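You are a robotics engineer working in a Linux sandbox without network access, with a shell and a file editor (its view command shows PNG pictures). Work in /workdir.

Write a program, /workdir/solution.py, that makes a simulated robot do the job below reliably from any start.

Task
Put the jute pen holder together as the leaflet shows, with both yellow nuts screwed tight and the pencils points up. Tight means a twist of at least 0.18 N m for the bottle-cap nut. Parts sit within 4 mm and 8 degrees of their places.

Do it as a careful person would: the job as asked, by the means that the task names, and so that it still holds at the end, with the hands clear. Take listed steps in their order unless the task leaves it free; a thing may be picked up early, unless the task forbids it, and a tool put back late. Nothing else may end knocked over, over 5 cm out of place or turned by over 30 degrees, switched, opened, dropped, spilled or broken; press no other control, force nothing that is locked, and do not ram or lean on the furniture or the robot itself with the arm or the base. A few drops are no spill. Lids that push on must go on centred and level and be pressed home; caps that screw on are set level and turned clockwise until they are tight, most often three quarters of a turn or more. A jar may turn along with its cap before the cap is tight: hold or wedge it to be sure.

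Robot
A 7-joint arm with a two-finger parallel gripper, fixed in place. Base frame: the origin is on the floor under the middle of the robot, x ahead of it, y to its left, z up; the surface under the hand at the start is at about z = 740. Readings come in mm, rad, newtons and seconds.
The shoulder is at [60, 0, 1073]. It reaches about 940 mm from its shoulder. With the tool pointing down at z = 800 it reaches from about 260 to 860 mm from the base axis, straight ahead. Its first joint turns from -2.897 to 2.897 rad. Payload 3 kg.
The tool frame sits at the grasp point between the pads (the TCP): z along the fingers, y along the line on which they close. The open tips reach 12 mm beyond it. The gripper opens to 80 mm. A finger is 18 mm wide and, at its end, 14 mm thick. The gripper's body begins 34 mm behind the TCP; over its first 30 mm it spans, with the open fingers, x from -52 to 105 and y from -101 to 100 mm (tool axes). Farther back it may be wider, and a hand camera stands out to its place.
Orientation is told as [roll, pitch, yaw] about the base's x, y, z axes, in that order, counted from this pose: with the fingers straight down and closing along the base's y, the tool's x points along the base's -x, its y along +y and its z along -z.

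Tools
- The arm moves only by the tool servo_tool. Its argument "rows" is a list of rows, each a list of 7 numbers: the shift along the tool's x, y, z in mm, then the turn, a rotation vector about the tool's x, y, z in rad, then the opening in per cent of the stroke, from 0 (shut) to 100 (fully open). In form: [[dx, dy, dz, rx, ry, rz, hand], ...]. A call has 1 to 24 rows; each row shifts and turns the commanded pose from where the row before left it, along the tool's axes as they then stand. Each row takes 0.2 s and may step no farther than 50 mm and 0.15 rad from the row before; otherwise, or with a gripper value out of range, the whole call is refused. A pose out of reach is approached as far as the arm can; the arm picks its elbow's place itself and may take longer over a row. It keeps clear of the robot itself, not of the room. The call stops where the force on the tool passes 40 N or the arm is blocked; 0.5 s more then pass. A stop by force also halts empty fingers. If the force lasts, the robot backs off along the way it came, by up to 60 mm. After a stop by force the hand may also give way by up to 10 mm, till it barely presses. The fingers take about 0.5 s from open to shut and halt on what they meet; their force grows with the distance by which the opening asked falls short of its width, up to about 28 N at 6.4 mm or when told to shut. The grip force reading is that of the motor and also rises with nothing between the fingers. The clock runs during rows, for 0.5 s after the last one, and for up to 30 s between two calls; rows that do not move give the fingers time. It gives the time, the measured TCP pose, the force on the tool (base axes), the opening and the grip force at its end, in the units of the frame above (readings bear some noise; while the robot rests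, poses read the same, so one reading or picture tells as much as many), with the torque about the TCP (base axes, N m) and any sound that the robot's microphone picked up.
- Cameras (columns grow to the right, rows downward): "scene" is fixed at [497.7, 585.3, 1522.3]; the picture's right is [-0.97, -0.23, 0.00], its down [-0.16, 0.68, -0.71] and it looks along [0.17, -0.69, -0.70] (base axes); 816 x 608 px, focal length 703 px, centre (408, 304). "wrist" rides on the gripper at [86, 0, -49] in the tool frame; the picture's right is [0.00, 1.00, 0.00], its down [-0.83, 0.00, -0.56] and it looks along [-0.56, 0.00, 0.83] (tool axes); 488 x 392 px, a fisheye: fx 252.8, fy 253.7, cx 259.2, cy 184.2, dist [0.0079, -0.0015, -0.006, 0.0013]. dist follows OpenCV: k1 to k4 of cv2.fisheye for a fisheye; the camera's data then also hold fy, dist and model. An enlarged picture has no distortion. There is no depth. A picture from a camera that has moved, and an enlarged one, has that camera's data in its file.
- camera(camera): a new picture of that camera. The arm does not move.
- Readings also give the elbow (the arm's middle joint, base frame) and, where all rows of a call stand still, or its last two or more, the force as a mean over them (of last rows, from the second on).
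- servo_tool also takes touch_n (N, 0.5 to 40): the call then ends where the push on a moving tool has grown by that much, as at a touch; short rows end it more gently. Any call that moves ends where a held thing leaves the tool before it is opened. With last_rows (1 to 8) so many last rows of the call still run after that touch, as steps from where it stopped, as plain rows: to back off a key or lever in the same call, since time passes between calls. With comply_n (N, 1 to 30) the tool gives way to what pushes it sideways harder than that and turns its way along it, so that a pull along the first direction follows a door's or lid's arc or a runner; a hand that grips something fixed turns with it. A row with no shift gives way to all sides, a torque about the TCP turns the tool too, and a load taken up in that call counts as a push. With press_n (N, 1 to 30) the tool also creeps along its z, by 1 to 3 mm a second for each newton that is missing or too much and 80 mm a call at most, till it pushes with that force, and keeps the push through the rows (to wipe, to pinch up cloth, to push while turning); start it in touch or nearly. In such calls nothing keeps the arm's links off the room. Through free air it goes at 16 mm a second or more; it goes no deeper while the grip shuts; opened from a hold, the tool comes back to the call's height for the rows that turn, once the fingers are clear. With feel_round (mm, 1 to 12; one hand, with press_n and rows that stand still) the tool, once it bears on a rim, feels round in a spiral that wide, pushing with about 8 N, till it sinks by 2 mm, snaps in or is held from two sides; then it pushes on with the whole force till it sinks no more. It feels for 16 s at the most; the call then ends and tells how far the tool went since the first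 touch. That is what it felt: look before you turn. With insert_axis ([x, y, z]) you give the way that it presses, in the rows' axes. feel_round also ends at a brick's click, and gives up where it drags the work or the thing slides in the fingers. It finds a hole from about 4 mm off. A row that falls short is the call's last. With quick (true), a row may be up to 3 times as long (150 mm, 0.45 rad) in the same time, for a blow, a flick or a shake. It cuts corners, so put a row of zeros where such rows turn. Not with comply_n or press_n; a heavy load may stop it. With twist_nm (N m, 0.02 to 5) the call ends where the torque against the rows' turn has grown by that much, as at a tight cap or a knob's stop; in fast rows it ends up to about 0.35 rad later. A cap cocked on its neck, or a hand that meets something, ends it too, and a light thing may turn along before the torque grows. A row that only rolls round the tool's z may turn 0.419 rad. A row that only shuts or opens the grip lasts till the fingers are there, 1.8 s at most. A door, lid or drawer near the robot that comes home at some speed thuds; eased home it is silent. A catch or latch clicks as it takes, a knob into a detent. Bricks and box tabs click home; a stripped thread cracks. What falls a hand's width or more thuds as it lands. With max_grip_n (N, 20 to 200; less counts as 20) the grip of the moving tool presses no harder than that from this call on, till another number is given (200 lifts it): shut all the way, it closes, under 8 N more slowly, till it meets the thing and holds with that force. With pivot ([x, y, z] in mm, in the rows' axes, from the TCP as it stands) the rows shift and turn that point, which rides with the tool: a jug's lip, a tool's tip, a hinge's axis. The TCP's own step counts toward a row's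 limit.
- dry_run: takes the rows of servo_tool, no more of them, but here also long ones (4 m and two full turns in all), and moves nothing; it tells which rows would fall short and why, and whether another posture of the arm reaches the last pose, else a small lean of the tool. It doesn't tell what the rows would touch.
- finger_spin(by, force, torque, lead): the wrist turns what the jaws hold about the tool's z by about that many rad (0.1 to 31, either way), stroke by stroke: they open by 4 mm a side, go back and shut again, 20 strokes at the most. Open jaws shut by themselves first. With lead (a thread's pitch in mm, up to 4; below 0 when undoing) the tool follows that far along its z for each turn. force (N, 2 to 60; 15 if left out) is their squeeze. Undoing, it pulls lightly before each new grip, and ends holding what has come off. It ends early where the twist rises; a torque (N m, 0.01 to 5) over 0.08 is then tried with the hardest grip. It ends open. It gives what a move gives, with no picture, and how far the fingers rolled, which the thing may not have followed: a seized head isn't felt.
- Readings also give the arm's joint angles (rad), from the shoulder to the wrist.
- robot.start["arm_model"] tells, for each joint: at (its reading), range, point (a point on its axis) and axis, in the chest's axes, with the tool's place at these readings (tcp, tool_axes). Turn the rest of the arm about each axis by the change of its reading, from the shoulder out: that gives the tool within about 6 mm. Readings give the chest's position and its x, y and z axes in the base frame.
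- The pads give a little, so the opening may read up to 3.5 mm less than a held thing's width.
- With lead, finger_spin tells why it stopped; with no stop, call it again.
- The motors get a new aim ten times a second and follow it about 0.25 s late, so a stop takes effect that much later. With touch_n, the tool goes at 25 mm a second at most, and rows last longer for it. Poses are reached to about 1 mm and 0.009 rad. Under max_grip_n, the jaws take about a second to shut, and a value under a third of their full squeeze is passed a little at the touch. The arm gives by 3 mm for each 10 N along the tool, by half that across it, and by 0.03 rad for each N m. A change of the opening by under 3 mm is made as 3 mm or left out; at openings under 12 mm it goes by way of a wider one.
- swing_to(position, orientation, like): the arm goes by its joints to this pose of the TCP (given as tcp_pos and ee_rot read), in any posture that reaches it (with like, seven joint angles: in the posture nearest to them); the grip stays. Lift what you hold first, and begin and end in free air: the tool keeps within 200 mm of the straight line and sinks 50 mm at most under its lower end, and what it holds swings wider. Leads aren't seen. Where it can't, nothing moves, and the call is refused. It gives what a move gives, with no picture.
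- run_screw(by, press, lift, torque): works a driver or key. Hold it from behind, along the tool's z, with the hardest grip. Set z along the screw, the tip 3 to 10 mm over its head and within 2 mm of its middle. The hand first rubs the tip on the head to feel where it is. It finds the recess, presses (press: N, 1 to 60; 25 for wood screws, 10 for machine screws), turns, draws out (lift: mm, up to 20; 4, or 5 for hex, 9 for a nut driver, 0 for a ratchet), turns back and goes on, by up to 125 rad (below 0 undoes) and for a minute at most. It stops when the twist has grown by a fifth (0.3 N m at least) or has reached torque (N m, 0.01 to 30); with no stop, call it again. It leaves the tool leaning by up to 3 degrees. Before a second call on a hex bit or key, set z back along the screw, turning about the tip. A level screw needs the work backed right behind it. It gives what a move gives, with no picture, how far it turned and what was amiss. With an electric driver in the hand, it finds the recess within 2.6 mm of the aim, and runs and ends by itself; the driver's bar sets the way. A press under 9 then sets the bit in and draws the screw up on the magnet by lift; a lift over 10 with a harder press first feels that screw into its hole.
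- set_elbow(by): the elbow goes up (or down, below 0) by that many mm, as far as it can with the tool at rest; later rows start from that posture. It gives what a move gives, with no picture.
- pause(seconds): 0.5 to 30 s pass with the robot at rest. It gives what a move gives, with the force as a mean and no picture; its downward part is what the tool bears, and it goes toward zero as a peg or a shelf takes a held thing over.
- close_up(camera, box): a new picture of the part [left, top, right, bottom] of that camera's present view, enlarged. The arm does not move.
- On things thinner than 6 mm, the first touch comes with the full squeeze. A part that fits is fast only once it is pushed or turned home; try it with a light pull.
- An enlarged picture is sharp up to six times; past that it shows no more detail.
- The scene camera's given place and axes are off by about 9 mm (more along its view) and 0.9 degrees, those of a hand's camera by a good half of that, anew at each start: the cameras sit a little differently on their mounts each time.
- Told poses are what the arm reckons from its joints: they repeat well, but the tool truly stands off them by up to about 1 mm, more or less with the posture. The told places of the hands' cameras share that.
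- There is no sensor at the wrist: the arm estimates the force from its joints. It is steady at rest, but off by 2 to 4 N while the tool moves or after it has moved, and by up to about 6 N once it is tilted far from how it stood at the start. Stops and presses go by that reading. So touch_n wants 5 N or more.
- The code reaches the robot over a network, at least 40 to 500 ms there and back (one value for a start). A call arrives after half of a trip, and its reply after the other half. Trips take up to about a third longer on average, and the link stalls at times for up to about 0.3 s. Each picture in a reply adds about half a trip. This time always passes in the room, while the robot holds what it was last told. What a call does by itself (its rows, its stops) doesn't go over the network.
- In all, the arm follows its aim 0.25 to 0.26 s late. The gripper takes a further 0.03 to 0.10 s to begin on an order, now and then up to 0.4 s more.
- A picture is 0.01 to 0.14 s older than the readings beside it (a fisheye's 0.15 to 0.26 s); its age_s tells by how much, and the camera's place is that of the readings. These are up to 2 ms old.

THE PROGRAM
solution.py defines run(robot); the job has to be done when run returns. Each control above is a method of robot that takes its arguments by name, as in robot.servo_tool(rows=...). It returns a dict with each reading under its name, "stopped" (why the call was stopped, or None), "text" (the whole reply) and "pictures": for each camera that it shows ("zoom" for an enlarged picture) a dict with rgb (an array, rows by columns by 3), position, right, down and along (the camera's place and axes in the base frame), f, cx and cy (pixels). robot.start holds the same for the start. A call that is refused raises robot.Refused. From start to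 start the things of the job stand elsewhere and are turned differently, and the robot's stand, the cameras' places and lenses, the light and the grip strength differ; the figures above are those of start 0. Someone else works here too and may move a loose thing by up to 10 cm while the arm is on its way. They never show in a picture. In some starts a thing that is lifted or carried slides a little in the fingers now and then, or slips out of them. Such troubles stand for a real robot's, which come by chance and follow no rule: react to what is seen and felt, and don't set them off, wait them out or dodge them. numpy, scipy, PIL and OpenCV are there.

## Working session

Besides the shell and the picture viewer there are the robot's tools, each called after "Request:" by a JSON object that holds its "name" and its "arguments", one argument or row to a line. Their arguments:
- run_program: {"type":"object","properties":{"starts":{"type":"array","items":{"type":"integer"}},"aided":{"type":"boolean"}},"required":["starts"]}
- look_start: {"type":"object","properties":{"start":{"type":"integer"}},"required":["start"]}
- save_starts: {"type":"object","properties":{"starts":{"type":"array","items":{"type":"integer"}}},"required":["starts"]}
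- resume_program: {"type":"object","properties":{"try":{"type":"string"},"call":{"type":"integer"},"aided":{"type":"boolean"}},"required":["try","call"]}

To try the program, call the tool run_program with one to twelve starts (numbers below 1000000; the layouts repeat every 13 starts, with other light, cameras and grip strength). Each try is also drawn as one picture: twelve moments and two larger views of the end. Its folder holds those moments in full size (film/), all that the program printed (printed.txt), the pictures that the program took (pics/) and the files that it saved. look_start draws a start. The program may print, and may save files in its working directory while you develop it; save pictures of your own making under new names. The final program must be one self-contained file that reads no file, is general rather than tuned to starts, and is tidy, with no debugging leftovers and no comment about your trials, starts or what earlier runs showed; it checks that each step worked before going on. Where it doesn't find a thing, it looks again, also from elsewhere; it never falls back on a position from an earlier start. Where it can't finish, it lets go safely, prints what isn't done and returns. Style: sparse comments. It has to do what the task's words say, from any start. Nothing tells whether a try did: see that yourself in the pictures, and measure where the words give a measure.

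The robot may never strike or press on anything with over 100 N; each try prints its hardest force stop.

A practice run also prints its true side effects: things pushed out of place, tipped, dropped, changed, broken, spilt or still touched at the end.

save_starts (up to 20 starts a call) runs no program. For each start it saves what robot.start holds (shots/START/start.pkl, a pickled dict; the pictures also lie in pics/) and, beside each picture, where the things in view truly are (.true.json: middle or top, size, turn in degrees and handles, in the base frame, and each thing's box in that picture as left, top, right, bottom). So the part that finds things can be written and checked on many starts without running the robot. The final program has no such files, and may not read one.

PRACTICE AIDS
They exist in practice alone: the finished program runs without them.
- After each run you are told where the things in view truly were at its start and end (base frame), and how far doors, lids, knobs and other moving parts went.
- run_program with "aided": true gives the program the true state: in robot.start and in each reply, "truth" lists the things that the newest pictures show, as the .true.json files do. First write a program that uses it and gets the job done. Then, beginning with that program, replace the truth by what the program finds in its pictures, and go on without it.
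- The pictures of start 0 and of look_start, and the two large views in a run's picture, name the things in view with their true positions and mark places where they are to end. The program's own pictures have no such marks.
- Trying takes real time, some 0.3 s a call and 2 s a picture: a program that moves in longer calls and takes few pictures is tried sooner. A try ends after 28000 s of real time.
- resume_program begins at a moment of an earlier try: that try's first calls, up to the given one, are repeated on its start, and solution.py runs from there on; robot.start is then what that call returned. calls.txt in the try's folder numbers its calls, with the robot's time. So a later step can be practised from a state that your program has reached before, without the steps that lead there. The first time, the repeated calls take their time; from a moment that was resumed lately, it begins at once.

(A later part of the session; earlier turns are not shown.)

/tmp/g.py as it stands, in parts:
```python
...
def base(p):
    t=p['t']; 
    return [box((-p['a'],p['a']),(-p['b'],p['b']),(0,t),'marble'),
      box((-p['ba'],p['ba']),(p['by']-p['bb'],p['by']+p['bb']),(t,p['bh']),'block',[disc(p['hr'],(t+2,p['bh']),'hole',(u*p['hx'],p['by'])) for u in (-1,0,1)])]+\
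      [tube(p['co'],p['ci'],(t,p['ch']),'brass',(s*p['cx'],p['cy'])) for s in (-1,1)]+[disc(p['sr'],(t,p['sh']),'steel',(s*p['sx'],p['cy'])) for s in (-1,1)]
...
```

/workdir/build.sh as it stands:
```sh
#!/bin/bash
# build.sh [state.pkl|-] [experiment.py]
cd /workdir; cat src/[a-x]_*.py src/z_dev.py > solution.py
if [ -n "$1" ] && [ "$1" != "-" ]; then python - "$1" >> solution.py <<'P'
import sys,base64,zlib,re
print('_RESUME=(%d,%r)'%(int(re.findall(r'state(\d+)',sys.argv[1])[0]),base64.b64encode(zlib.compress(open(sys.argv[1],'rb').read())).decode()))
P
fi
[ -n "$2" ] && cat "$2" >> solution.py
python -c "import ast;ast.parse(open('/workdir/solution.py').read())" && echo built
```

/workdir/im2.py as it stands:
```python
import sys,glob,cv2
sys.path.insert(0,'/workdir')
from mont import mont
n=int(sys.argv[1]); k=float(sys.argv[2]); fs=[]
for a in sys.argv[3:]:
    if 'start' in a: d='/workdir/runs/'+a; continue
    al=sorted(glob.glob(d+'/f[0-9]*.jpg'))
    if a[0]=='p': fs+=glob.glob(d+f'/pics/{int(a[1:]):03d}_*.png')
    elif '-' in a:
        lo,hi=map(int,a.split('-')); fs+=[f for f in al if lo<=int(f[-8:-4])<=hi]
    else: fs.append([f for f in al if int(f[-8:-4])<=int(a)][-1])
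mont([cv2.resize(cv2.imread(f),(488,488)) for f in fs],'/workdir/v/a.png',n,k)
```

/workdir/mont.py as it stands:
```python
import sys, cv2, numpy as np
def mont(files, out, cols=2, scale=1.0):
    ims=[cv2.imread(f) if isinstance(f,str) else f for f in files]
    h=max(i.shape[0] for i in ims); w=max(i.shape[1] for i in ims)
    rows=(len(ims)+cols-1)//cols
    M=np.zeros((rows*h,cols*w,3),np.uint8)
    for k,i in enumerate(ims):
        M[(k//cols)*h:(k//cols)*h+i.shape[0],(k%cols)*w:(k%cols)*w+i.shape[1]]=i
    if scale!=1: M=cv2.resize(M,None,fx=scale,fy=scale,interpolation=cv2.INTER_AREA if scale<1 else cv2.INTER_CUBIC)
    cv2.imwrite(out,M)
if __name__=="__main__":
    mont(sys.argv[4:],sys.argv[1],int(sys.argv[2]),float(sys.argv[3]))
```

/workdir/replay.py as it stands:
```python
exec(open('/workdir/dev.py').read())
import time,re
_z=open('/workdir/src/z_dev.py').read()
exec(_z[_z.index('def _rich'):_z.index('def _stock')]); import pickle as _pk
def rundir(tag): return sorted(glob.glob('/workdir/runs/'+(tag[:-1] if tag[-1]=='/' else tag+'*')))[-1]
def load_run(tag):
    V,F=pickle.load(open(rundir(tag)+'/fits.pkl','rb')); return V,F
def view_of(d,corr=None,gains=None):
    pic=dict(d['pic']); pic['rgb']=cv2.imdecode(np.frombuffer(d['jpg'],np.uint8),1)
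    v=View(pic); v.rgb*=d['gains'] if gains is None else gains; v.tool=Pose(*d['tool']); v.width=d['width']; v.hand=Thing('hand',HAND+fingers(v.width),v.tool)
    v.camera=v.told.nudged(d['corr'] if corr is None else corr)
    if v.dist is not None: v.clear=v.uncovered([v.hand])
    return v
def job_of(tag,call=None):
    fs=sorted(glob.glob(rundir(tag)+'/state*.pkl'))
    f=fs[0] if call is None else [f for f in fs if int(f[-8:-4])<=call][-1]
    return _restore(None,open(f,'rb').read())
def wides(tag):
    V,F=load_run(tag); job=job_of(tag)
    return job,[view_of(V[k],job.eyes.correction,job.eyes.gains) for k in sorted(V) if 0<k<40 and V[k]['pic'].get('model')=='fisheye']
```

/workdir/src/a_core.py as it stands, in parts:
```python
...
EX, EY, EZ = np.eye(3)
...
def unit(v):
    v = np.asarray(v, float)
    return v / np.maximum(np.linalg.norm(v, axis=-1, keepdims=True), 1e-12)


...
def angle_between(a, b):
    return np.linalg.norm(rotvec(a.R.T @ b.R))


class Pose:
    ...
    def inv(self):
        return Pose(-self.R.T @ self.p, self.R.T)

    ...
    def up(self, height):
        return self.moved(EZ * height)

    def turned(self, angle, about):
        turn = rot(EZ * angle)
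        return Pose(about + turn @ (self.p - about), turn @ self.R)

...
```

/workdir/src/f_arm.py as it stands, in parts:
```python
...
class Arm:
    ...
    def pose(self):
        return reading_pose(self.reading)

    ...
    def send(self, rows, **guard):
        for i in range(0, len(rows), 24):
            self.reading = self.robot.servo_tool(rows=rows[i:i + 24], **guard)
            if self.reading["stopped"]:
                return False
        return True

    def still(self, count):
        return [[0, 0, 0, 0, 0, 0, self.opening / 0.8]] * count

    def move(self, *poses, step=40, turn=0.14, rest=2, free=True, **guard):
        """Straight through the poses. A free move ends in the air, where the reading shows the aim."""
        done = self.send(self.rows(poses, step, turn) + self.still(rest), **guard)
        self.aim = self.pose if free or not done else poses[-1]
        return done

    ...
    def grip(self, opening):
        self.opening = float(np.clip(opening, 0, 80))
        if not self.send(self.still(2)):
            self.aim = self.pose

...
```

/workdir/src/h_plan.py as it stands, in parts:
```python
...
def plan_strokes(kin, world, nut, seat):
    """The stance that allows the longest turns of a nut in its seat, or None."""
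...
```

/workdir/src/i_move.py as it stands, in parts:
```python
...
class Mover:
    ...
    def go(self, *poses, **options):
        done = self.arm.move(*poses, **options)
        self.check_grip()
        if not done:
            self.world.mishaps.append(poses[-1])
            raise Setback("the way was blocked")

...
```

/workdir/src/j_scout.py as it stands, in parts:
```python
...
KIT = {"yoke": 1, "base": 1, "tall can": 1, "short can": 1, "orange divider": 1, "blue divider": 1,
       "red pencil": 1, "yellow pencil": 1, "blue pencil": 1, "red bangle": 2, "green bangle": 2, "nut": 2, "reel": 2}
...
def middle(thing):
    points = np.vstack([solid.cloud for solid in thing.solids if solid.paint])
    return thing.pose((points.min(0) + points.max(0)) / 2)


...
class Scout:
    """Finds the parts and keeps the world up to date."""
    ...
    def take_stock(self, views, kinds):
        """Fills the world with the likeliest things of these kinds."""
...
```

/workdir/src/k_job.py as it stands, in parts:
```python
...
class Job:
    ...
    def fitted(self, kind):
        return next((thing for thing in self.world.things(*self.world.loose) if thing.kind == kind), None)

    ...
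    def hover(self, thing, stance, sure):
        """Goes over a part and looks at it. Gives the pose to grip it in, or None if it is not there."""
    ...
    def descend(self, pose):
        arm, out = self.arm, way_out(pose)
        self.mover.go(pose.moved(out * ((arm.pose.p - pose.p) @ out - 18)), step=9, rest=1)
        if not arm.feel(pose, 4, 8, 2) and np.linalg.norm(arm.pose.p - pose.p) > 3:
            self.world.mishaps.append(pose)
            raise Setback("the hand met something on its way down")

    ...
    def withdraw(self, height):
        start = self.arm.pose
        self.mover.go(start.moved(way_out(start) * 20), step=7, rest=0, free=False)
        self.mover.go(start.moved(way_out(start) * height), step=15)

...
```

View /workdir/v/a.png

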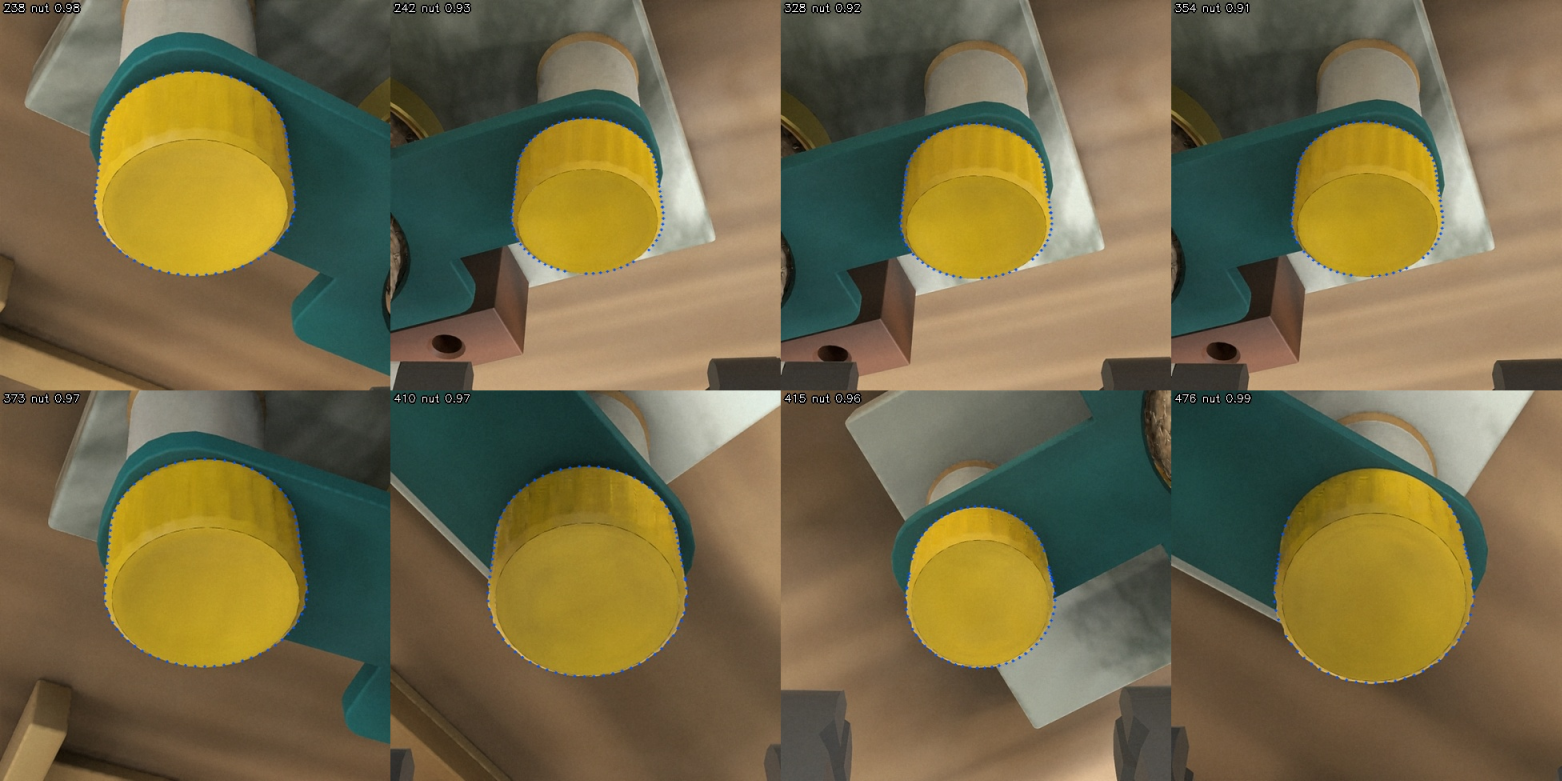

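```bash
cd /workdir; cat > exp3.py <<'E'

def _experiment(job):
    self = job; arm = job.arm; step = job.left[0]
    nut, seat = self.world.fitted[-1], self.world.base.pose * step.seat
    stance = plan_strokes(self.arm.kin, self.world, nut, seat)
    stance.pose = nut.pose * seat.inv() * stance.pose
    home = self.hover(nut, stance, 0.35)
    self.descend(home); axis = nut.pose.p
    def arc(start, end, step):
        return [home.turned(-a, axis) for a in np.linspace(start, end, int(abs(end - start) / step) + 2)[1:]]
    def T(): return arm.reading["torque"][2]
    def trial(tag, grip, span, st, tw=1.0, dz=-1):
        if angle_between(home, arm.pose) > 0.05: self.mover.go(*arc(angle_between(home, arm.aim), 0, 0.145), turn=0.149, rest=1)
        if grip is not None: arm.grip(grip)
        t0, f = T(), arm.reading["grasp_force"]
        ok = arm.move(*(p.up(dz) for p in arc(0, span, st)), turn=0.149, free=False, rest=0, twist_nm=tw)
        t1 = T(); a = angle_between(home, arm.pose)
        arm.send(arm.still(1)); t2 = T()
        arm.send(arm.still(2)); t3 = T()
        arm.grip(stance.opening); t4 = T()
        print(f"{tag:10s} grip {grip} F {f} step {st} tw {tw} ok {ok} turned {a:.3f}/{span} T {t0:.2f} | {t1:.2f} {t2:.2f} {t3:.2f} | {t4:.2f}")
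    for st in (0.145, 0.06, 0.02):
        span = min(0.9, st * 20)
        trial("free", None, span, st)
        for _ in range(2): trial("nut", 16, span, st)
    for _ in range(2): trial("shut", 0, 0.9, 0.06)
    for _ in range(2): trial("nopress", 16, 0.9, 0.06, dz=0)
    for tw in (0.15, 0.2, 0.25, 0.3, 0.4):
        trial("free", None, 0.6, 0.03, tw)
        trial("twist", 16, 0.6, 0.03, tw)
    self.withdraw(50)
E
./build.sh runs/019_start42/state0350.pkl exp3.py
```

```text
built
```

Request:
{"name": "resume_program", "arguments": {
  "try": "019_start42",
  "call": 350
}}

```text
start 42: the program ran to its end; ended at 828 s after 134 calls; force stops 0; side effects: none; picture: runs/020_start42/film.png
truly, at the start (base frame, mm): marble pen holder base middle [508.0, 405.0, 773.0], turned -88.0 degrees; tall twine-wound can middle [293.0, 559.0, 798.0], turned -110.0 degrees; short twine-wound can middle [367.0, 645.0, 775.0], turned -180.0 degrees; white cotton reel middle [336.0, 451.0, 757.0], turned 21.0 degrees; white cotton reel middle [377.0, 229.0, 757.0], turned -142.0 degrees; plywood yoke middle [662.0, 361.0, 758.0], turned -90.0 degrees; red bangle middle [325.0, 367.0, 746.0], turned 68.0 degrees; green bangle middle [311.0, 166.0, 746.0], turned 179.0 degrees; green bangle middle [450.0, 170.0, 746.0], turned 99.0 degrees; red bangle middle [781.0, 153.0, 746.0], turned 171.0 degrees; orange divider middle [626.0, 566.0, 772.0], turned -90.0 degrees; blue divider middle [670.0, 566.0, 772.0], turned -90.0 degrees; red colouring pencil middle [636.0, 142.0, 758.0], turned 180.0 degrees; yellow colouring pencil middle [670.0, 142.0, 758.0], turned 0.0 degrees; blue colouring pencil middle [598.0, 142.0, 758.0], turned 0.0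 degrees; bottle-cap nut middle [473.0, 706.0, 747.0], turned -72.0 degrees
truly, at the end (base frame, mm): marble pen holder base middle [507.0, 405.0, 773.0], turned -89.0 degrees; tall twine-wound can middle [523.0, 440.0, 816.0], turned -139.0 degrees; short twine-wound can middle [524.0, 374.0, 793.0], turned 139.0 degrees; white cotton reel middle [525.0, 300.0, 775.0], turned 1.0 degrees; white cotton reel middle [522.0, 511.0, 775.0], turned -130.0 degrees; plywood yoke middle [524.0, 407.0, 794.0], turned -89.0 degrees; red bangle middle [325.0, 367.0, 746.0], turned 68.0 degrees; green bangle middle [311.0, 166.0, 746.0], turned 179.0 degrees; green bangle middle [450.0, 170.0, 746.0], turned 99.0 degrees; red bangle middle [781.0, 153.0, 746.0], turned 171.0 degrees; orange divider middle [626.0, 566.0, 772.0], turned -90.0 degrees; blue divider middle [670.0, 566.0, 772.0], turned -90.0 degrees; red colouring pencil middle [636.0, 142.0, 758.0], turned 180.0 degrees; yellow colouring pencil middle [670.0, 142.0, 758.0], turned 0.0 degrees; blue colouring pencil middle [598.0, 142.0, 758.0], turned 0.0 degrees; bottle-cap nut middle [473.0, 706.0, 747.0], turned -72.0 degrees
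free       grip None F 0.1 step 0.145 tw 1.0 ok True turned 0.907/0.9 T 0.07 | -0.21 -0.20 -0.20 | -0.19
nut        grip 16 F 26.4 step 0.145 tw 1.0 ok True turned 0.898/0.9 T -0.27 | -0.02 -0.15 -0.11 | -0.13
nut        grip 16 F 26.2 step 0.145 tw 1.0 ok True turned 0.900/0.9 T -0.23 | 0.04 -0.03 -0.07 | -0.05
free       grip None F 0.1 step 0.06 tw 1.0 ok True turned 0.896/0.9 T -0.16 | -0.24 -0.24 -0.24 | -0.24
nut        grip 16 F 25.9 step 0.06 tw 1.0 ok True turned 0.895/0.9 T -0.23 | -0.09 -0.07 -0.22 | -0.17
nut        grip 16 F 26.0 step 0.06 tw 1.0 ok True turned 0.895/0.9 T -0.12 | 0.13 0.07 -0.03 | -0.04
free       grip None F 0.0 step 0.02 tw 1.0 ok True turned 0.397/0.4 T 0.08 | -0.05 -0.05 -0.05 | -0.05
nut        grip 16 F 26.6 step 0.02 tw 1.0 ok True turned 0.395/0.4 T -0.09 | 0.29 0.14 0.09 | 0.13
nut        grip 16 F 25.9 step 0.02 tw 1.0 ok True turned 0.394/0.4 T -0.05 | -0.13 -0.22 -0.20 | -0.23
shut       grip 0 F 26.3 step 0.06 tw 1.0 ok True turned 0.893/0.9 T -0.15 | 0.00 -0.04 -0.05 | -0.04
shut       grip 0 F 26.3 step 0.06 tw 1.0 ok True turned 0.891/0.9 T 0.00 | 0.20 0.15 0.02 | 0.03
nopress    grip 16 F 25.7 step 0.06 tw 1.0 ok True turned 0.893/0.9 T -0.22 | 0.01 -0.04 -0.12 | -0.16
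nopress    grip 16 F 25.4 step 0.06 tw 1.0 ok True turned 0.895/0.9 T 0.16 | 0.06 -0.01 -0.04 | -0.08
free       grip None F 0.1 step 0.03 tw 0.15 ok True turned 0.598/0.6 T -0.15 | -0.06 -0.06 -0.06 | -0.06
twist      grip 16 F 26.4 step 0.03 tw 0.15 ok False turned 0.029/0.6 T -0.30 | -0.32 -0.13 -0.20 | -0.07
free       grip None F 0.0 step 0.03 tw 0.2 ok True turned 0.595/0.6 T -0.07 | -0.02 -0.02 -0.02 | -0.01
twist      grip 16 F 26.0 step 0.03 tw 0.2 ok False turned 0.034/0.6 T -0.19 | -0.15 -0.13 -0.02 | 0.08
free       grip None F 0.1 step 0.03 tw 0.25 ok True turned 0.593/0.6 T 0.08 | -0.10 -0.10 -0.11 | -0.10
twist      grip 16 F 26.6 step 0.03 tw 0.25 ok False turned 0.033/0.6 T -0.11 | -0.38 -0.30 -0.24 | -0.04
free       grip None F 0.0 step 0.03 tw 0.3 ok True turned 0.591/0.6 T -0.04 | 0.01 0.01 0.01 | 0.01
twist      grip 16 F 26.2 step 0.03 tw 0.3 ok False turned 0.074/0.6 T -0.12 | -0.26 -0.18 -0.15 | -0.13
free       grip None F 0.0 step 0.03 tw 0.4 ok True turned 0.598/0.6 T -0.14 | -0.13 -0.13 -0.12 | -0.13
twist      grip 16 F 25.8 step 0.03 tw 0.4 ok False turned 0.045/0.6 T -0.15 | -0.21 0.13 0.11 | 0.08
calls 484 clock 828.2 left 12 setbacks 0
```

```bash
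cd /workdir; cat > x1.py <<'E'
exec(open('replay.py').read())
np.set_printoptions(precision=2,suppress=True,linewidth=200)
for r in sorted(glob.glob('runs/019_*'))+['runs/018_start1','runs/018_start4']:
    job=job_of(r[5:]+'/'); S=job.arm.kin.shoulder
    out=''
    for t in job.world.loose:
        if 'pencil' in t.kind:
            rad=unit((middle(t)-S)*(1,1,0))
            out+=f"  {t.kind[:3]} r {[round(np.hypot(*(t.pose(EZ*z)-S)[:2])) for z in (0,67,135)]} ang {np.degrees(np.arctan2(np.cross(rad,t.pose.R[:,2])[2],rad@t.pose.R[:,2])):.0f} uv {job.scout.frame.inv()(middle(t))[:2].round()}"
    print(r[5:],int(r.split('start')[1])%13,out)
E
python x1.py; grep -n "pencil \[" -A2 runs/018_start4/log.txt | grep plan; cat t_plan.py; cat dev.py
```

```text
019_start39 0   red r [635, 616, 603] ang -104 uv [216. -25.]  yel r [668, 649, 637] ang -103 uv [219.  10.]  blu r [600, 579, 566] ang -105 uv [216. -63.]
019_start41 2   red r [639, 626, 620] ang -98 uv [216. -25.]  yel r [673, 660, 655] ang -98 uv [216.  10.]  blu r [602, 589, 583] ang -99 uv [216. -62.]
019_start42 3   red r [613, 593, 581] ang -104 uv [222. -26.]  yel r [645, 627, 615] ang -103 uv [222.   9.]  blu r [577, 557, 544] ang -105 uv [222. -63.]
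019_start43 4   red r [777, 780, 788] ang -86 uv [216. -25.]  yel r [959, 934, 913] ang 110 uv [456.  87.]  blu r [740, 742, 751] ang -86 uv [217. -62.]
019_start44 5   red r [683, 675, 675] ang -94 uv [217. -25.]  yel r [717, 710, 709] ang -93 uv [217.   9.]  blu r [646, 638, 637] ang -94 uv [217. -63.]
019_start45 6   red r [636, 610, 590] ang -110 uv [218. -26.]  yel r [667, 642, 623] ang -109 uv [218.   9.]  blu r [602, 575, 553] ang -112 uv [218. -63.]
019_start46 7   red r [613, 594, 581] ang -104 uv [217. -25.]  yel r [646, 627, 615] ang -104 uv [217.   9.]  blu r [578, 557, 543] ang -105 uv [217. -63.]
019_start47 8   red r [643, 652, 667] ang -80 uv [216. -25.]  yel r [677, 686, 701] ang -80 uv [216.  10.]  blu r [605, 615, 631] ang -79 uv [216. -63.]
019_start48 9   red r [685, 673, 668] ang -98 uv [217. -24.]  yel r [719, 708, 703] ang -97 uv [216.  10.]  blu r [649, 636, 630] ang -98 uv [217. -62.]
019_start49 10   red r [760, 761, 768] ang -87 uv [216. -25.]  yel r [794, 795, 802] ang -87 uv [215.  10.]  blu r [722, 723, 731] ang -87 uv [216. -62.]
019_start50 11   red r [590, 577, 572] ang -98 uv [217. -25.]  yel r [624, 612, 607] ang -98 uv [217.  10.]  blu r [554, 540, 535] ang -99 uv [217. -62.]
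019_start51 12   red r [630, 618, 613] ang -98 uv [217. -26.]  yel r [663, 652, 647] ang -97 uv [216.   8.]  blu r [593, 580, 575] ang -98 uv [217. -64.]
018_start1 1   red r [660, 654, 655] ang -93 uv [217. -25.]  yel r [694, 688, 689] ang -92 uv [217.  10.]  blu r [623, 616, 617] ang -93 uv [217. -63.]
018_start4 4   red r [779, 781, 788] ang -87 uv [217. -26.]  yel r [814, 815, 822] ang -87 uv [217.   9.]  blu r [742, 743, 751] ang -86 uv [217. -63.]
692-[ 621 1023.0]   plan c0.4+12.5 w7 at [ 2.  0. 72.] tilt 70 pick hd 3 roll 6 op 21 rm 0.6 slack 27
732-[ 647 1069.3]   plan c3.3+15.0 w7 at [-2.  0. 72.] tilt -78 pick hd -177 roll -12 op 13 rm 0.4 slack 16
777-[ 682 1124.2]   plan c0.4+9.6 w7 at [ 2.  0. 72.] tilt 70 pick hd 3 roll 0 op 21 rm 3.1 slack 45
exec(open('/workdir/dev.py').read())
import time
ALL=pickle.load(open('layouts.pkl','rb'))
def job_for(s):
    A=ALL[s]; P=[]
    for k,p,R in A['parts']:
        if not any(q.kind==k and np.linalg.norm(q.pose.p-p)<10 for q in P): P.append(part(k,Pose(p,R)))
    T=Pose(*A['T']); w=World(740); w.base=[p for p in P if p.kind=='base'][0]; w.loose=[p for p in P if p.kind!='base']
    w.fixed=[part('leaflet',Pose(*A['lf'])),part('cradle',T),part('divider rack',T*Pose((-205,-15.5,0))),part('pencil rack',T*Pose((217,-25,0)))]
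    w.walls=[Thing('wall',[box((-440,-400),(-600,500),(0,600))],T)]
    w.bare=T([(u,v,0) for u in range(-330,330,20) for v in range(-380,0,20)])[:,:2]
    class O: pass
    j=object.__new__(Job); j.arm=O(); j.arm.kin=Kinematics(start(s)); j.world=w; j.scout=O(); j.scout.frame=T; j.left=leaflet()
    return j
hd=lambda q,w:np.degrees(wrap(np.arctan2(-q.R[0,1],q.R[1,1])-w.base.pose.yaw))
if __name__=='__main__':
  lim=float(sys.argv[1])
  for s in map(int,sys.argv[2:]):
    j=job_for(s); w=j.world; kin=j.arm.kin; print('layout',s)
    for step in j.left:
        t=time.time(); goal=w.base.pose*step.seat
        if step.screw:
            b=plan_strokes(kin,w,w.fitted[-1],goal)
            print('  strokes',b and f"c{b.cost:.1f} {np.degrees(b.stroke):.0f} tilt {np.degrees(np.arcsin(-b.pose.R[2,0])):.0f} rm {b.room:.1f}",f'{time.time()-t:.1f}s'); w.fitted[-1].pose=goal; continue
        c=[p for p in w.loose if p.kind==step.kind]
        if c:
            try:
                th,g,a,direct=j.choose(c,step); b=j.target(th,step).stance(g)
                if not direct or g.cost+a.cost+b.cost>lim:
                    print(f"  {step.kind:15s} {'' if direct else 'STOPOVER'} {time.time()-t:4.1f}s c{g.cost:4.1f} w{g.width} {np.round(g.pose((0,0,3))).astype(int)} t{np.degrees(np.arcsin(-g.pose.R[2,0])):.0f} |hd{hd(a.pose,w):4.0f} roll{np.degrees(a.pose.R[2,1]):3.0f} op{a.opening} rm{a.room:4.1f} sl{kin.slack(a.pose):3.0f} c{a.cost:.1f} |", b and f"hd{hd(b.pose,w):4.0f} rm{b.room:4.1f} l{b.lift} c{b.cost:.1f}")
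            except Setback as e: print('  ',e); th=c[0]
            w.loose.remove(th)
        w.fitted.append(part(step.kind,goal))
import pickle, sys, glob, json
sys.path.insert(0,'/workdir')
from mont import mont
for f in sorted(glob.glob('/workdir/src/[a-x]_*.py')): exec(compile(open(f).read(),f,'exec'))
def bgr(v): return np.ascontiguousarray(np.clip(v.rgb if hasattr(v,'rgb') else v,0,255).astype(np.uint8)[...,::-1])
def start(s): return pickle.load(open(f'/workdir/shots/{s}/start.pkl','rb'))
def mount_of(st): return reading_pose(st).inv()*View(st['pictures']['wrist']).told
np.set_printoptions(precision=3,suppress=True,linewidth=170)
def draw(view,camera,thing,others=(),im=None,step=2.0):
    im=bgr(view) if im is None else im
    o=Outline(view,camera,thing,others,step)
    if len(o.uv):
        o.scan(1.0,14); o.match(np.zeros(len(o.uv)),0.4)
        for uv,w,of,s in zip(o.uv,o.weight,o.offset,o.scale):
            ok=w>0.12 and abs(of/s)<np.hypot(.4,.8/s)
            cv2.circle(im,(int(round(uv[0]*16)),int(round(uv[1]*16))),20,(255,80,0) if ok else (255,0,255),-1,cv2.LINE_AA,4)
    return im
from scipy.optimize import least_squares
def shapes(sol): return [s for solid in sol if solid.paint for s in (solid,*solid.holes)]
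def dimfit(items,p0,sig,reaches=(3,1.5,1,0.7),step=1.5):
    """items: (view, f(p)->(camera,thing,others))"""
    keys=[k for k in p0 if sig.get(k,sig.get('*',0))>0]; p=dict(p0); S=np.array([sig.get(k,sig.get('*')) for k in keys]); x0=np.array([p0[k] for k in keys],float); x=x0.copy()
    def P(x): return {**p0,**dict(zip(keys,x))}
    for reach in reaches:
        J=[];r=[];w=[]
        for v,f in items:
            c,t,oth=f(P(x)); o=Outline(v,c,t,oth,step)
            if not len(o.uv): continue
            o.scan(reach,14); o.match(np.zeros(len(o.uv)),reach*.5)
            sh=shapes(t.solids); U=np.zeros_like(o.points)
            for i,s in enumerate(sh): m=o.shape==i; U[m]=s.pose.inv()(o.points[m])/s.half
            cols=[]
            for d in np.eye(len(x))*1e-4:
                c2,t2,_=f(P(x+d)); Q=np.zeros_like(U)
                for i,s in enumerate(shapes(t2.solids)): m=o.shape==i; Q[m]=s.pose(U[m]*s.half)
                cols.append(((v.project(t2.pose(Q),c2)-o.uv)*o.normal).sum(1)/1e-4/o.scale)
            J.append(np.column_stack(cols)); r.append(o.offset/o.scale); w.append(o.weight)
        J=np.vstack(J); r=np.concatenate(r); w=np.concatenate(w); d=np.zeros(len(x))
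        for n in (reach*.6,reach*.4,reach*.3,reach*.3,reach*.3):
            e=r-J@d; W=w/(1+(e/n)**2)**2/(2*n)**2
            d=np.linalg.solve((J.T*W)@J+np.diag(S**-2.),J.T@(W*r)-(x-x0)/S**2)
        x=x+d; e=r-J@d
    print('n',len(r),'med err',np.median(np.abs(e[w>.12])),'inl',np.mean((w>.12)&(np.abs(e)<.4)))
    return P(x)
def show(p): print({k:round(float(v),4 if abs(v)<.1 else 2) for k,v in p.items()})
```

View /workdir/runs/019_start43/film.png

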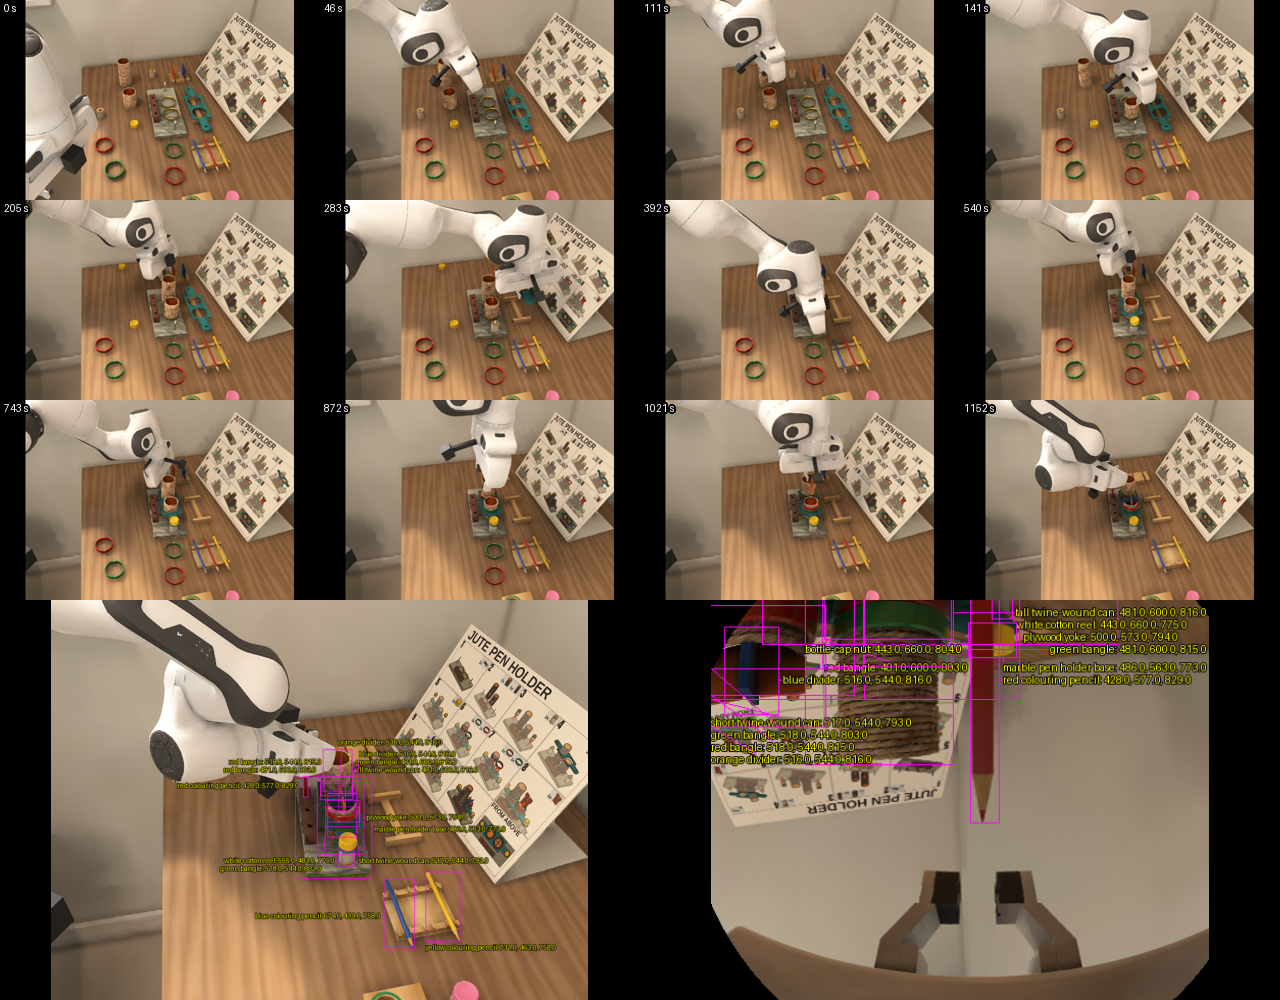

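```bash
cd /workdir; cat > t_marg.py <<'E'
exec(open('replay.py').read())
np.set_printoptions(precision=2,suppress=True,linewidth=200)
for r in sys.argv[1:]:
    job,views=wides(r+'/'); sc=job.scout; F=sc.frame.inv(); out=[]
    c0=Scout.candidates
    def cand(chart,kind,*a):
        f=c0(sc,chart,kind,*a)
        out.append((kind,[(round(float(m),2),F(middle(t))[:2].round().astype(int).tolist()) for m,t in f[:3]])); return f
    sc.candidates=cand
    sc.take_stock(views,KIT)
    print(r,job.eyes.gains)
    last={k:f for k,f in out}
    for k,f in last.items():
        if len(f)==0 or f[0][0]<1.0 or (len(f)>1 and f[0][0]-f[1][0]<0.35): print('   ',k,f)
E
export OMP_NUM_THREADS=1; (python t_marg.py 019_start{39,41,42,43,44,45} 018_start{1,2,4} > /tmp/m1 &  python t_marg.py 019_start{46,47,48,49,50,51} 018_start{5,7,12} > /tmp/m2; wait); cat /tmp/m1 /tmp/m2; python im2.py 3 1 019_start43 57-61; ls runs/019_start43/pics | head -40 | tr '\n' ' '
```

```text
019_start39 [1.   1.11 1.28]
    red pencil [(1.18, [204, -25]), (0.96, [457, 151]), (0.85, [179, -25])]
    yellow pencil [(1.23, [208, 11]), (1.16, [453, 83]), (0.76, [240, 10])]
019_start41 [1.   1.09 1.25]
    yellow pencil [(1.31, [204, 10]), (1.09, [458, 83]), (0.81, [229, 10])]
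019_start42 [1.   0.96 0.99]
    base [(0.94, [-42, -155]), (0.34, [-1, -153]), (0.31, [-85, -156])]
    orange divider [(0.84, [-204, -37]), (0.26, [409, 29]), (0.24, [-177, -39])]
    blue divider [(0.62, [-199, 4]), (-0.02, [398, 157]), (-0.05, [461, 162])]
    red pencil [(1.06, [203, -25]), (1.02, [453, 150]), (0.77, [171, -25])]
    yellow pencil [(1.08, [204, 9]), (1.01, [451, 83]), (0.78, [179, 9])]
    blue pencil [(1.09, [203, -62]), (0.87, [453, 184]), (0.72, [467, 185])]
    red bangle [(0.89, [208, 119]), (-0.14, [441, 132])]
    nut [(0.78, [-342, -191]), (0.39, [450, -86]), (0.12, [436, 93])]
    reel [(0.82, [-86, -329]), (0.12, [-98, -4]), (0.09, [438, 125])]
019_start43 [1.   1.11 1.27]
    orange divider [(0.88, [-205, -38]), (0.18, [-177, -59]), (0.17, [407, 19])]
    blue divider [(0.93, [-204, 4]), (0.27, [-187, -17]), (0.19, [192, -80])]
    red pencil [(1.09, [204, -24]), (0.85, [460, 153]), (0.78, [177, -25])]
    yellow pencil [(1.08, [452, 85]), (1.01, [204, 10]), (0.67, [178, 10])]
    reel [(0.97, [-39, -357]), (0.37, [-237, 117]), (0.34, [-240, 154])]
019_start44 [1.   1.03 1.07]
    orange divider [(0.93, [-205, -37]), (0.21, [-179, -43]), (0.18, [415, 20])]
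    blue divider [(0.97, [-205, 5]), (0.2, [434, 151]), (0.04, [402, 150])]
    yellow pencil [(1.34, [205, 10]), (1.06, [453, 84]), (0.82, [239, 10])]
    red bangle [(0.9, [141, -1]), (-0.17, [486, 189])]
019_start45 [1.   1.09 1.17]
    orange divider [(0.88, [-206, -36]), (0.16, [416, 6]), (0.05, [388, -158])]
    blue divider [(0.66, [-204, 5]), (0.26, [214, -92]), (-0.06, [462, 158])]
    yellow pencil [(1.09, [203, 9]), (0.81, [453, 84]), (0.64, [240, 9])]
    blue pencil [(1.15, [204, -63]), (0.9, [183, -63]), (0.69, [233, -63])]
    red bangle [(0.83, [248, 181])]
    reel [(0.88, [-179, -82]), (0.15, [236, -471]), (0.1, [279, -433])]
018_start1 [1.   1.13 1.25]
    blue divider [(0.88, [-205, 5]), (0.28, [194, -88]), (0.26, [169, -88])]
    red pencil [(1.42, [217, -24]), (1.38, [204, -24]), (0.75, [453, 154])]
    yellow pencil [(1.3, [218, 11]), (1.23, [204, 11]), (0.77, [479, 87])]
    blue pencil [(1.39, [218, -62]), (1.26, [204, -62]), (0.83, [245, -62])]
018_start2 [1.   1.07 1.19]
    orange divider [(0.87, [-206, -37]), (0.19, [-174, -50]), (0.13, [411, 19])]
    blue divider [(0.91, [-206, 6]), (0.46, [197, -65]), (0.11, [427, 158])]
    red pencil [(1.13, [203, -25]), (0.97, [454, 151]), (0.78, [174, -25])]
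    yellow pencil [(1.21, [204, 10]), (0.91, [462, 83]), (0.7, [237, 10])]
    reel [(0.84, [-286, 2]), (0.37, [-338, 246]), (0.26, [111, -546])]
018_start4 [1.   1.12 1.25]
    yellow pencil [(1.38, [205, 10]), (1.09, [462, 84]), (0.86, [243, 10])]
019_start46 [1.   1.08 1.17]
    blue divider [(0.96, [-205, 7]), (0.18, [225, -88]), (-0.08, [468, 165])]
    red pencil [(1.28, [203, -25]), (1.0, [452, 151]), (0.96, [176, -25])]
    blue pencil [(1.36, [203, -63]), (1.03, [179, -63]), (0.79, [452, 185])]
    green bangle [(0.93, [299, 68])]
019_start47 [1.   1.1  1.14]
    red pencil [(1.29, [204, -25]), (0.97, [453, 152]), (0.89, [169, -25])]
    yellow pencil [(1.3, [205, 10]), (1.0, [454, 84]), (0.79, [233, 10])]
    blue pencil [(1.25, [205, -63]), (0.93, [170, -62]), (0.76, [453, 186])]
    green bangle [(0.98, [389, -244]), (-0.08, [573, -32])]
019_start48 [1.   1.17 1.33]
    orange divider [(0.95, [-205, -37]), (0.21, [-184, -44]), (0.14, [416, 7])]
    blue divider [(0.95, [-205, 6]), (0.04, [583, -283]), (-0.0, [583, -306])]
    yellow pencil [(1.37, [205, 10]), (1.03, [179, 10]), (0.98, [453, 86])]
    green bangle [(0.96, [229, -351])]
019_start49 [1.   1.12 1.27]
    orange divider [(0.95, [-205, -39]), (0.24, [411, 18]), (-0.18, [336, 338])]
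    red pencil [(1.32, [205, -24]), (0.99, [180, -24]), (0.82, [453, 155])]
    yellow pencil [(1.29, [205, 11]), (1.06, [458, 87]), (0.9, [220, 11])]
019_start50 [1.   1.11 1.29]
    orange divider [(0.99, [-205, -37]), (0.24, [-177, -42]), (0.1, [416, 18])]
    blue divider [(0.85, [-204, 5]), (0.03, [583, -257]), (-0.03, [581, -285])]
    yellow pencil [(1.26, [205, 10]), (0.95, [178, 10]), (0.84, [453, 84])]
    blue pencil [(1.08, [204, -62]), (0.74, [171, -62]), (0.6, [236, -62])]
    red bangle [(0.92, [204, -182])]
    green bangle [(0.95, [217, 107])]
019_start51 [1.   1.11 1.21]
    orange divider [(0.9, [-206, -37]), (0.24, [416, 18]), (0.22, [-175, -50])]
    blue divider [(0.98, [-205, 5]), (0.25, [214, -88]), (-0.02, [460, 162])]
    yellow pencil [(1.19, [204, 10]), (0.93, [180, 10]), (0.92, [453, 83])]
018_start5 [1.   1.14 1.28]
    orange divider [(0.82, [-204, -36]), (0.19, [406, 11]), (0.17, [-178, -48])]
    blue divider [(0.88, [-203, 6]), (0.26, [206, -88]), (-0.05, [458, 154])]
    red pencil [(0.93, [203, -24]), (0.73, [459, 153]), (0.57, [236, -24])]
    yellow pencil [(1.01, [204, 11]), (0.95, [463, 85]), (0.64, [239, 11])]
    blue pencil [(1.03, [204, -61]), (0.73, [181, -61]), (0.59, [235, -62])]
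    red bangle [(0.8, [141, -2]), (-0.09, [489, 190])]
    reel [(0.99, [-323, -27]), (0.27, [21, -20]), (0.23, [256, -423])]
018_start7 [1.   1.05 1.16]
    red pencil [(1.33, [204, -25]), (1.0, [452, 152]), (0.88, [173, -25])]
    yellow pencil [(1.22, [204, 10]), (1.03, [453, 85]), (0.76, [234, 10])]
018_start12 [1.   1.11 1.26]
    red pencil [(1.26, [204, -25]), (1.1, [457, 152]), (0.88, [174, -24])]
    yellow pencil [(1.28, [205, 10]), (1.11, [453, 84]), (0.71, [237, 10])]
    blue pencil [(1.27, [204, -62]), (1.0, [457, 186]), (1.0, [185, -62])]
000_scene.json 000_scene.png 000_wrist.json 000_wrist.png 005_wrist.json 005_wrist.png 007_wrist.json 007_wrist.png 012_wrist.json 012_wrist.png 015_wrist.json 015_wrist.png 017_wrist.json 017_wrist.png 020_wrist.json 020_wrist.png 022_zoom.json 022_zoom.png 023_zoom.json 023_zoom.png 025_zoom.json 025_zoom.png 026_zoom.json 026_zoom.png 031_zoom.json 031_zoom.png 032_zoom.json 032_zoom.png 037_zoom.json 037_zoom.png 038_zoom.json 038_zoom.png 043_zoom.json 043_zoom.png 044_zoom.json 044_zoom.png 049_zoom.json 049_zoom.png 050_zoom.json 050_zoom.png 
```

```bash
cd /workdir; grep "fit yellow pencil" runs/019_start43/log.txt | head -12 | cut -c1-100; ls runs/019_start43/f00[5-6]*; python im2.py 3 1.2 019_start43 p17 p20 55
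```

```text
[  51   99.2]     fit yellow pencil  sh 0.61 d [ 3.03 -1.63  0.04] deg [-0.  -0.   0.9] 0.0s
[  51   99.2]     fit yellow pencil  sh 0.64 d [-4.94  8.31 -0.04] deg [-0.  -0.   0.9] 0.0s
[  51   99.2]     fit yellow pencil  sh 0.54 d [ 4.93 -4.13  0.01] deg [0.  0.  0.9] 0.0s
[  51   99.2]     fit yellow pencil  sh 0.42 d [ 2.41 -0.77  0.01] deg [-0.  -0.   0.8] 0.0s
[  51   99.2]     fit yellow pencil  sh 0.50 d [ 0.64  1.71 -0.02] deg [-0.  -0.   0.8] 0.0s
[  51   99.2]     fit yellow pencil  sh 0.32 d [ 0.37  2.51 -0.04] deg [-0.  -0.   3.5] 0.0s
[  51   99.2]     fit yellow pencil  sh 0.49 d [-12.18 -11.56  -0.1 ] deg [-0.  -0.   0.7] 0.0s
[  51   99.2]     fit yellow pencil  sh 0.31 d [-10.58 -11.75  -0.07] deg [ 0.   0.  -1.7] 0.0s
[  51   99.2]     fit yellow pencil  sh 0.49 d [-0.36 -4.08 -0.01] deg [-0.  -0.   0.7] 0.0s
[  51   99.2]     fit yellow pencil  sh 0.51 d [16.2  11.13  0.11] deg [-0.  -0.   0.7] 0.0s
[  51   99.2]     fit yellow pencil  sh 0.22 d [16.69 13.21  0.12] deg [ 0.   0.  -2.4] 0.0s
[  51   99.2]     fit yellow pencil  sh 0.48 d [ 0.56  8.09 -0.01] deg [-0.  -0.   0.7] 0.0s
runs/019_start43/f0051.jpg
runs/019_start43/f0055.jpg
runs/019_start43/f0059.jpg
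runs/019_start43/f0066.jpg
runs/019_start43/f0068.jpg
```

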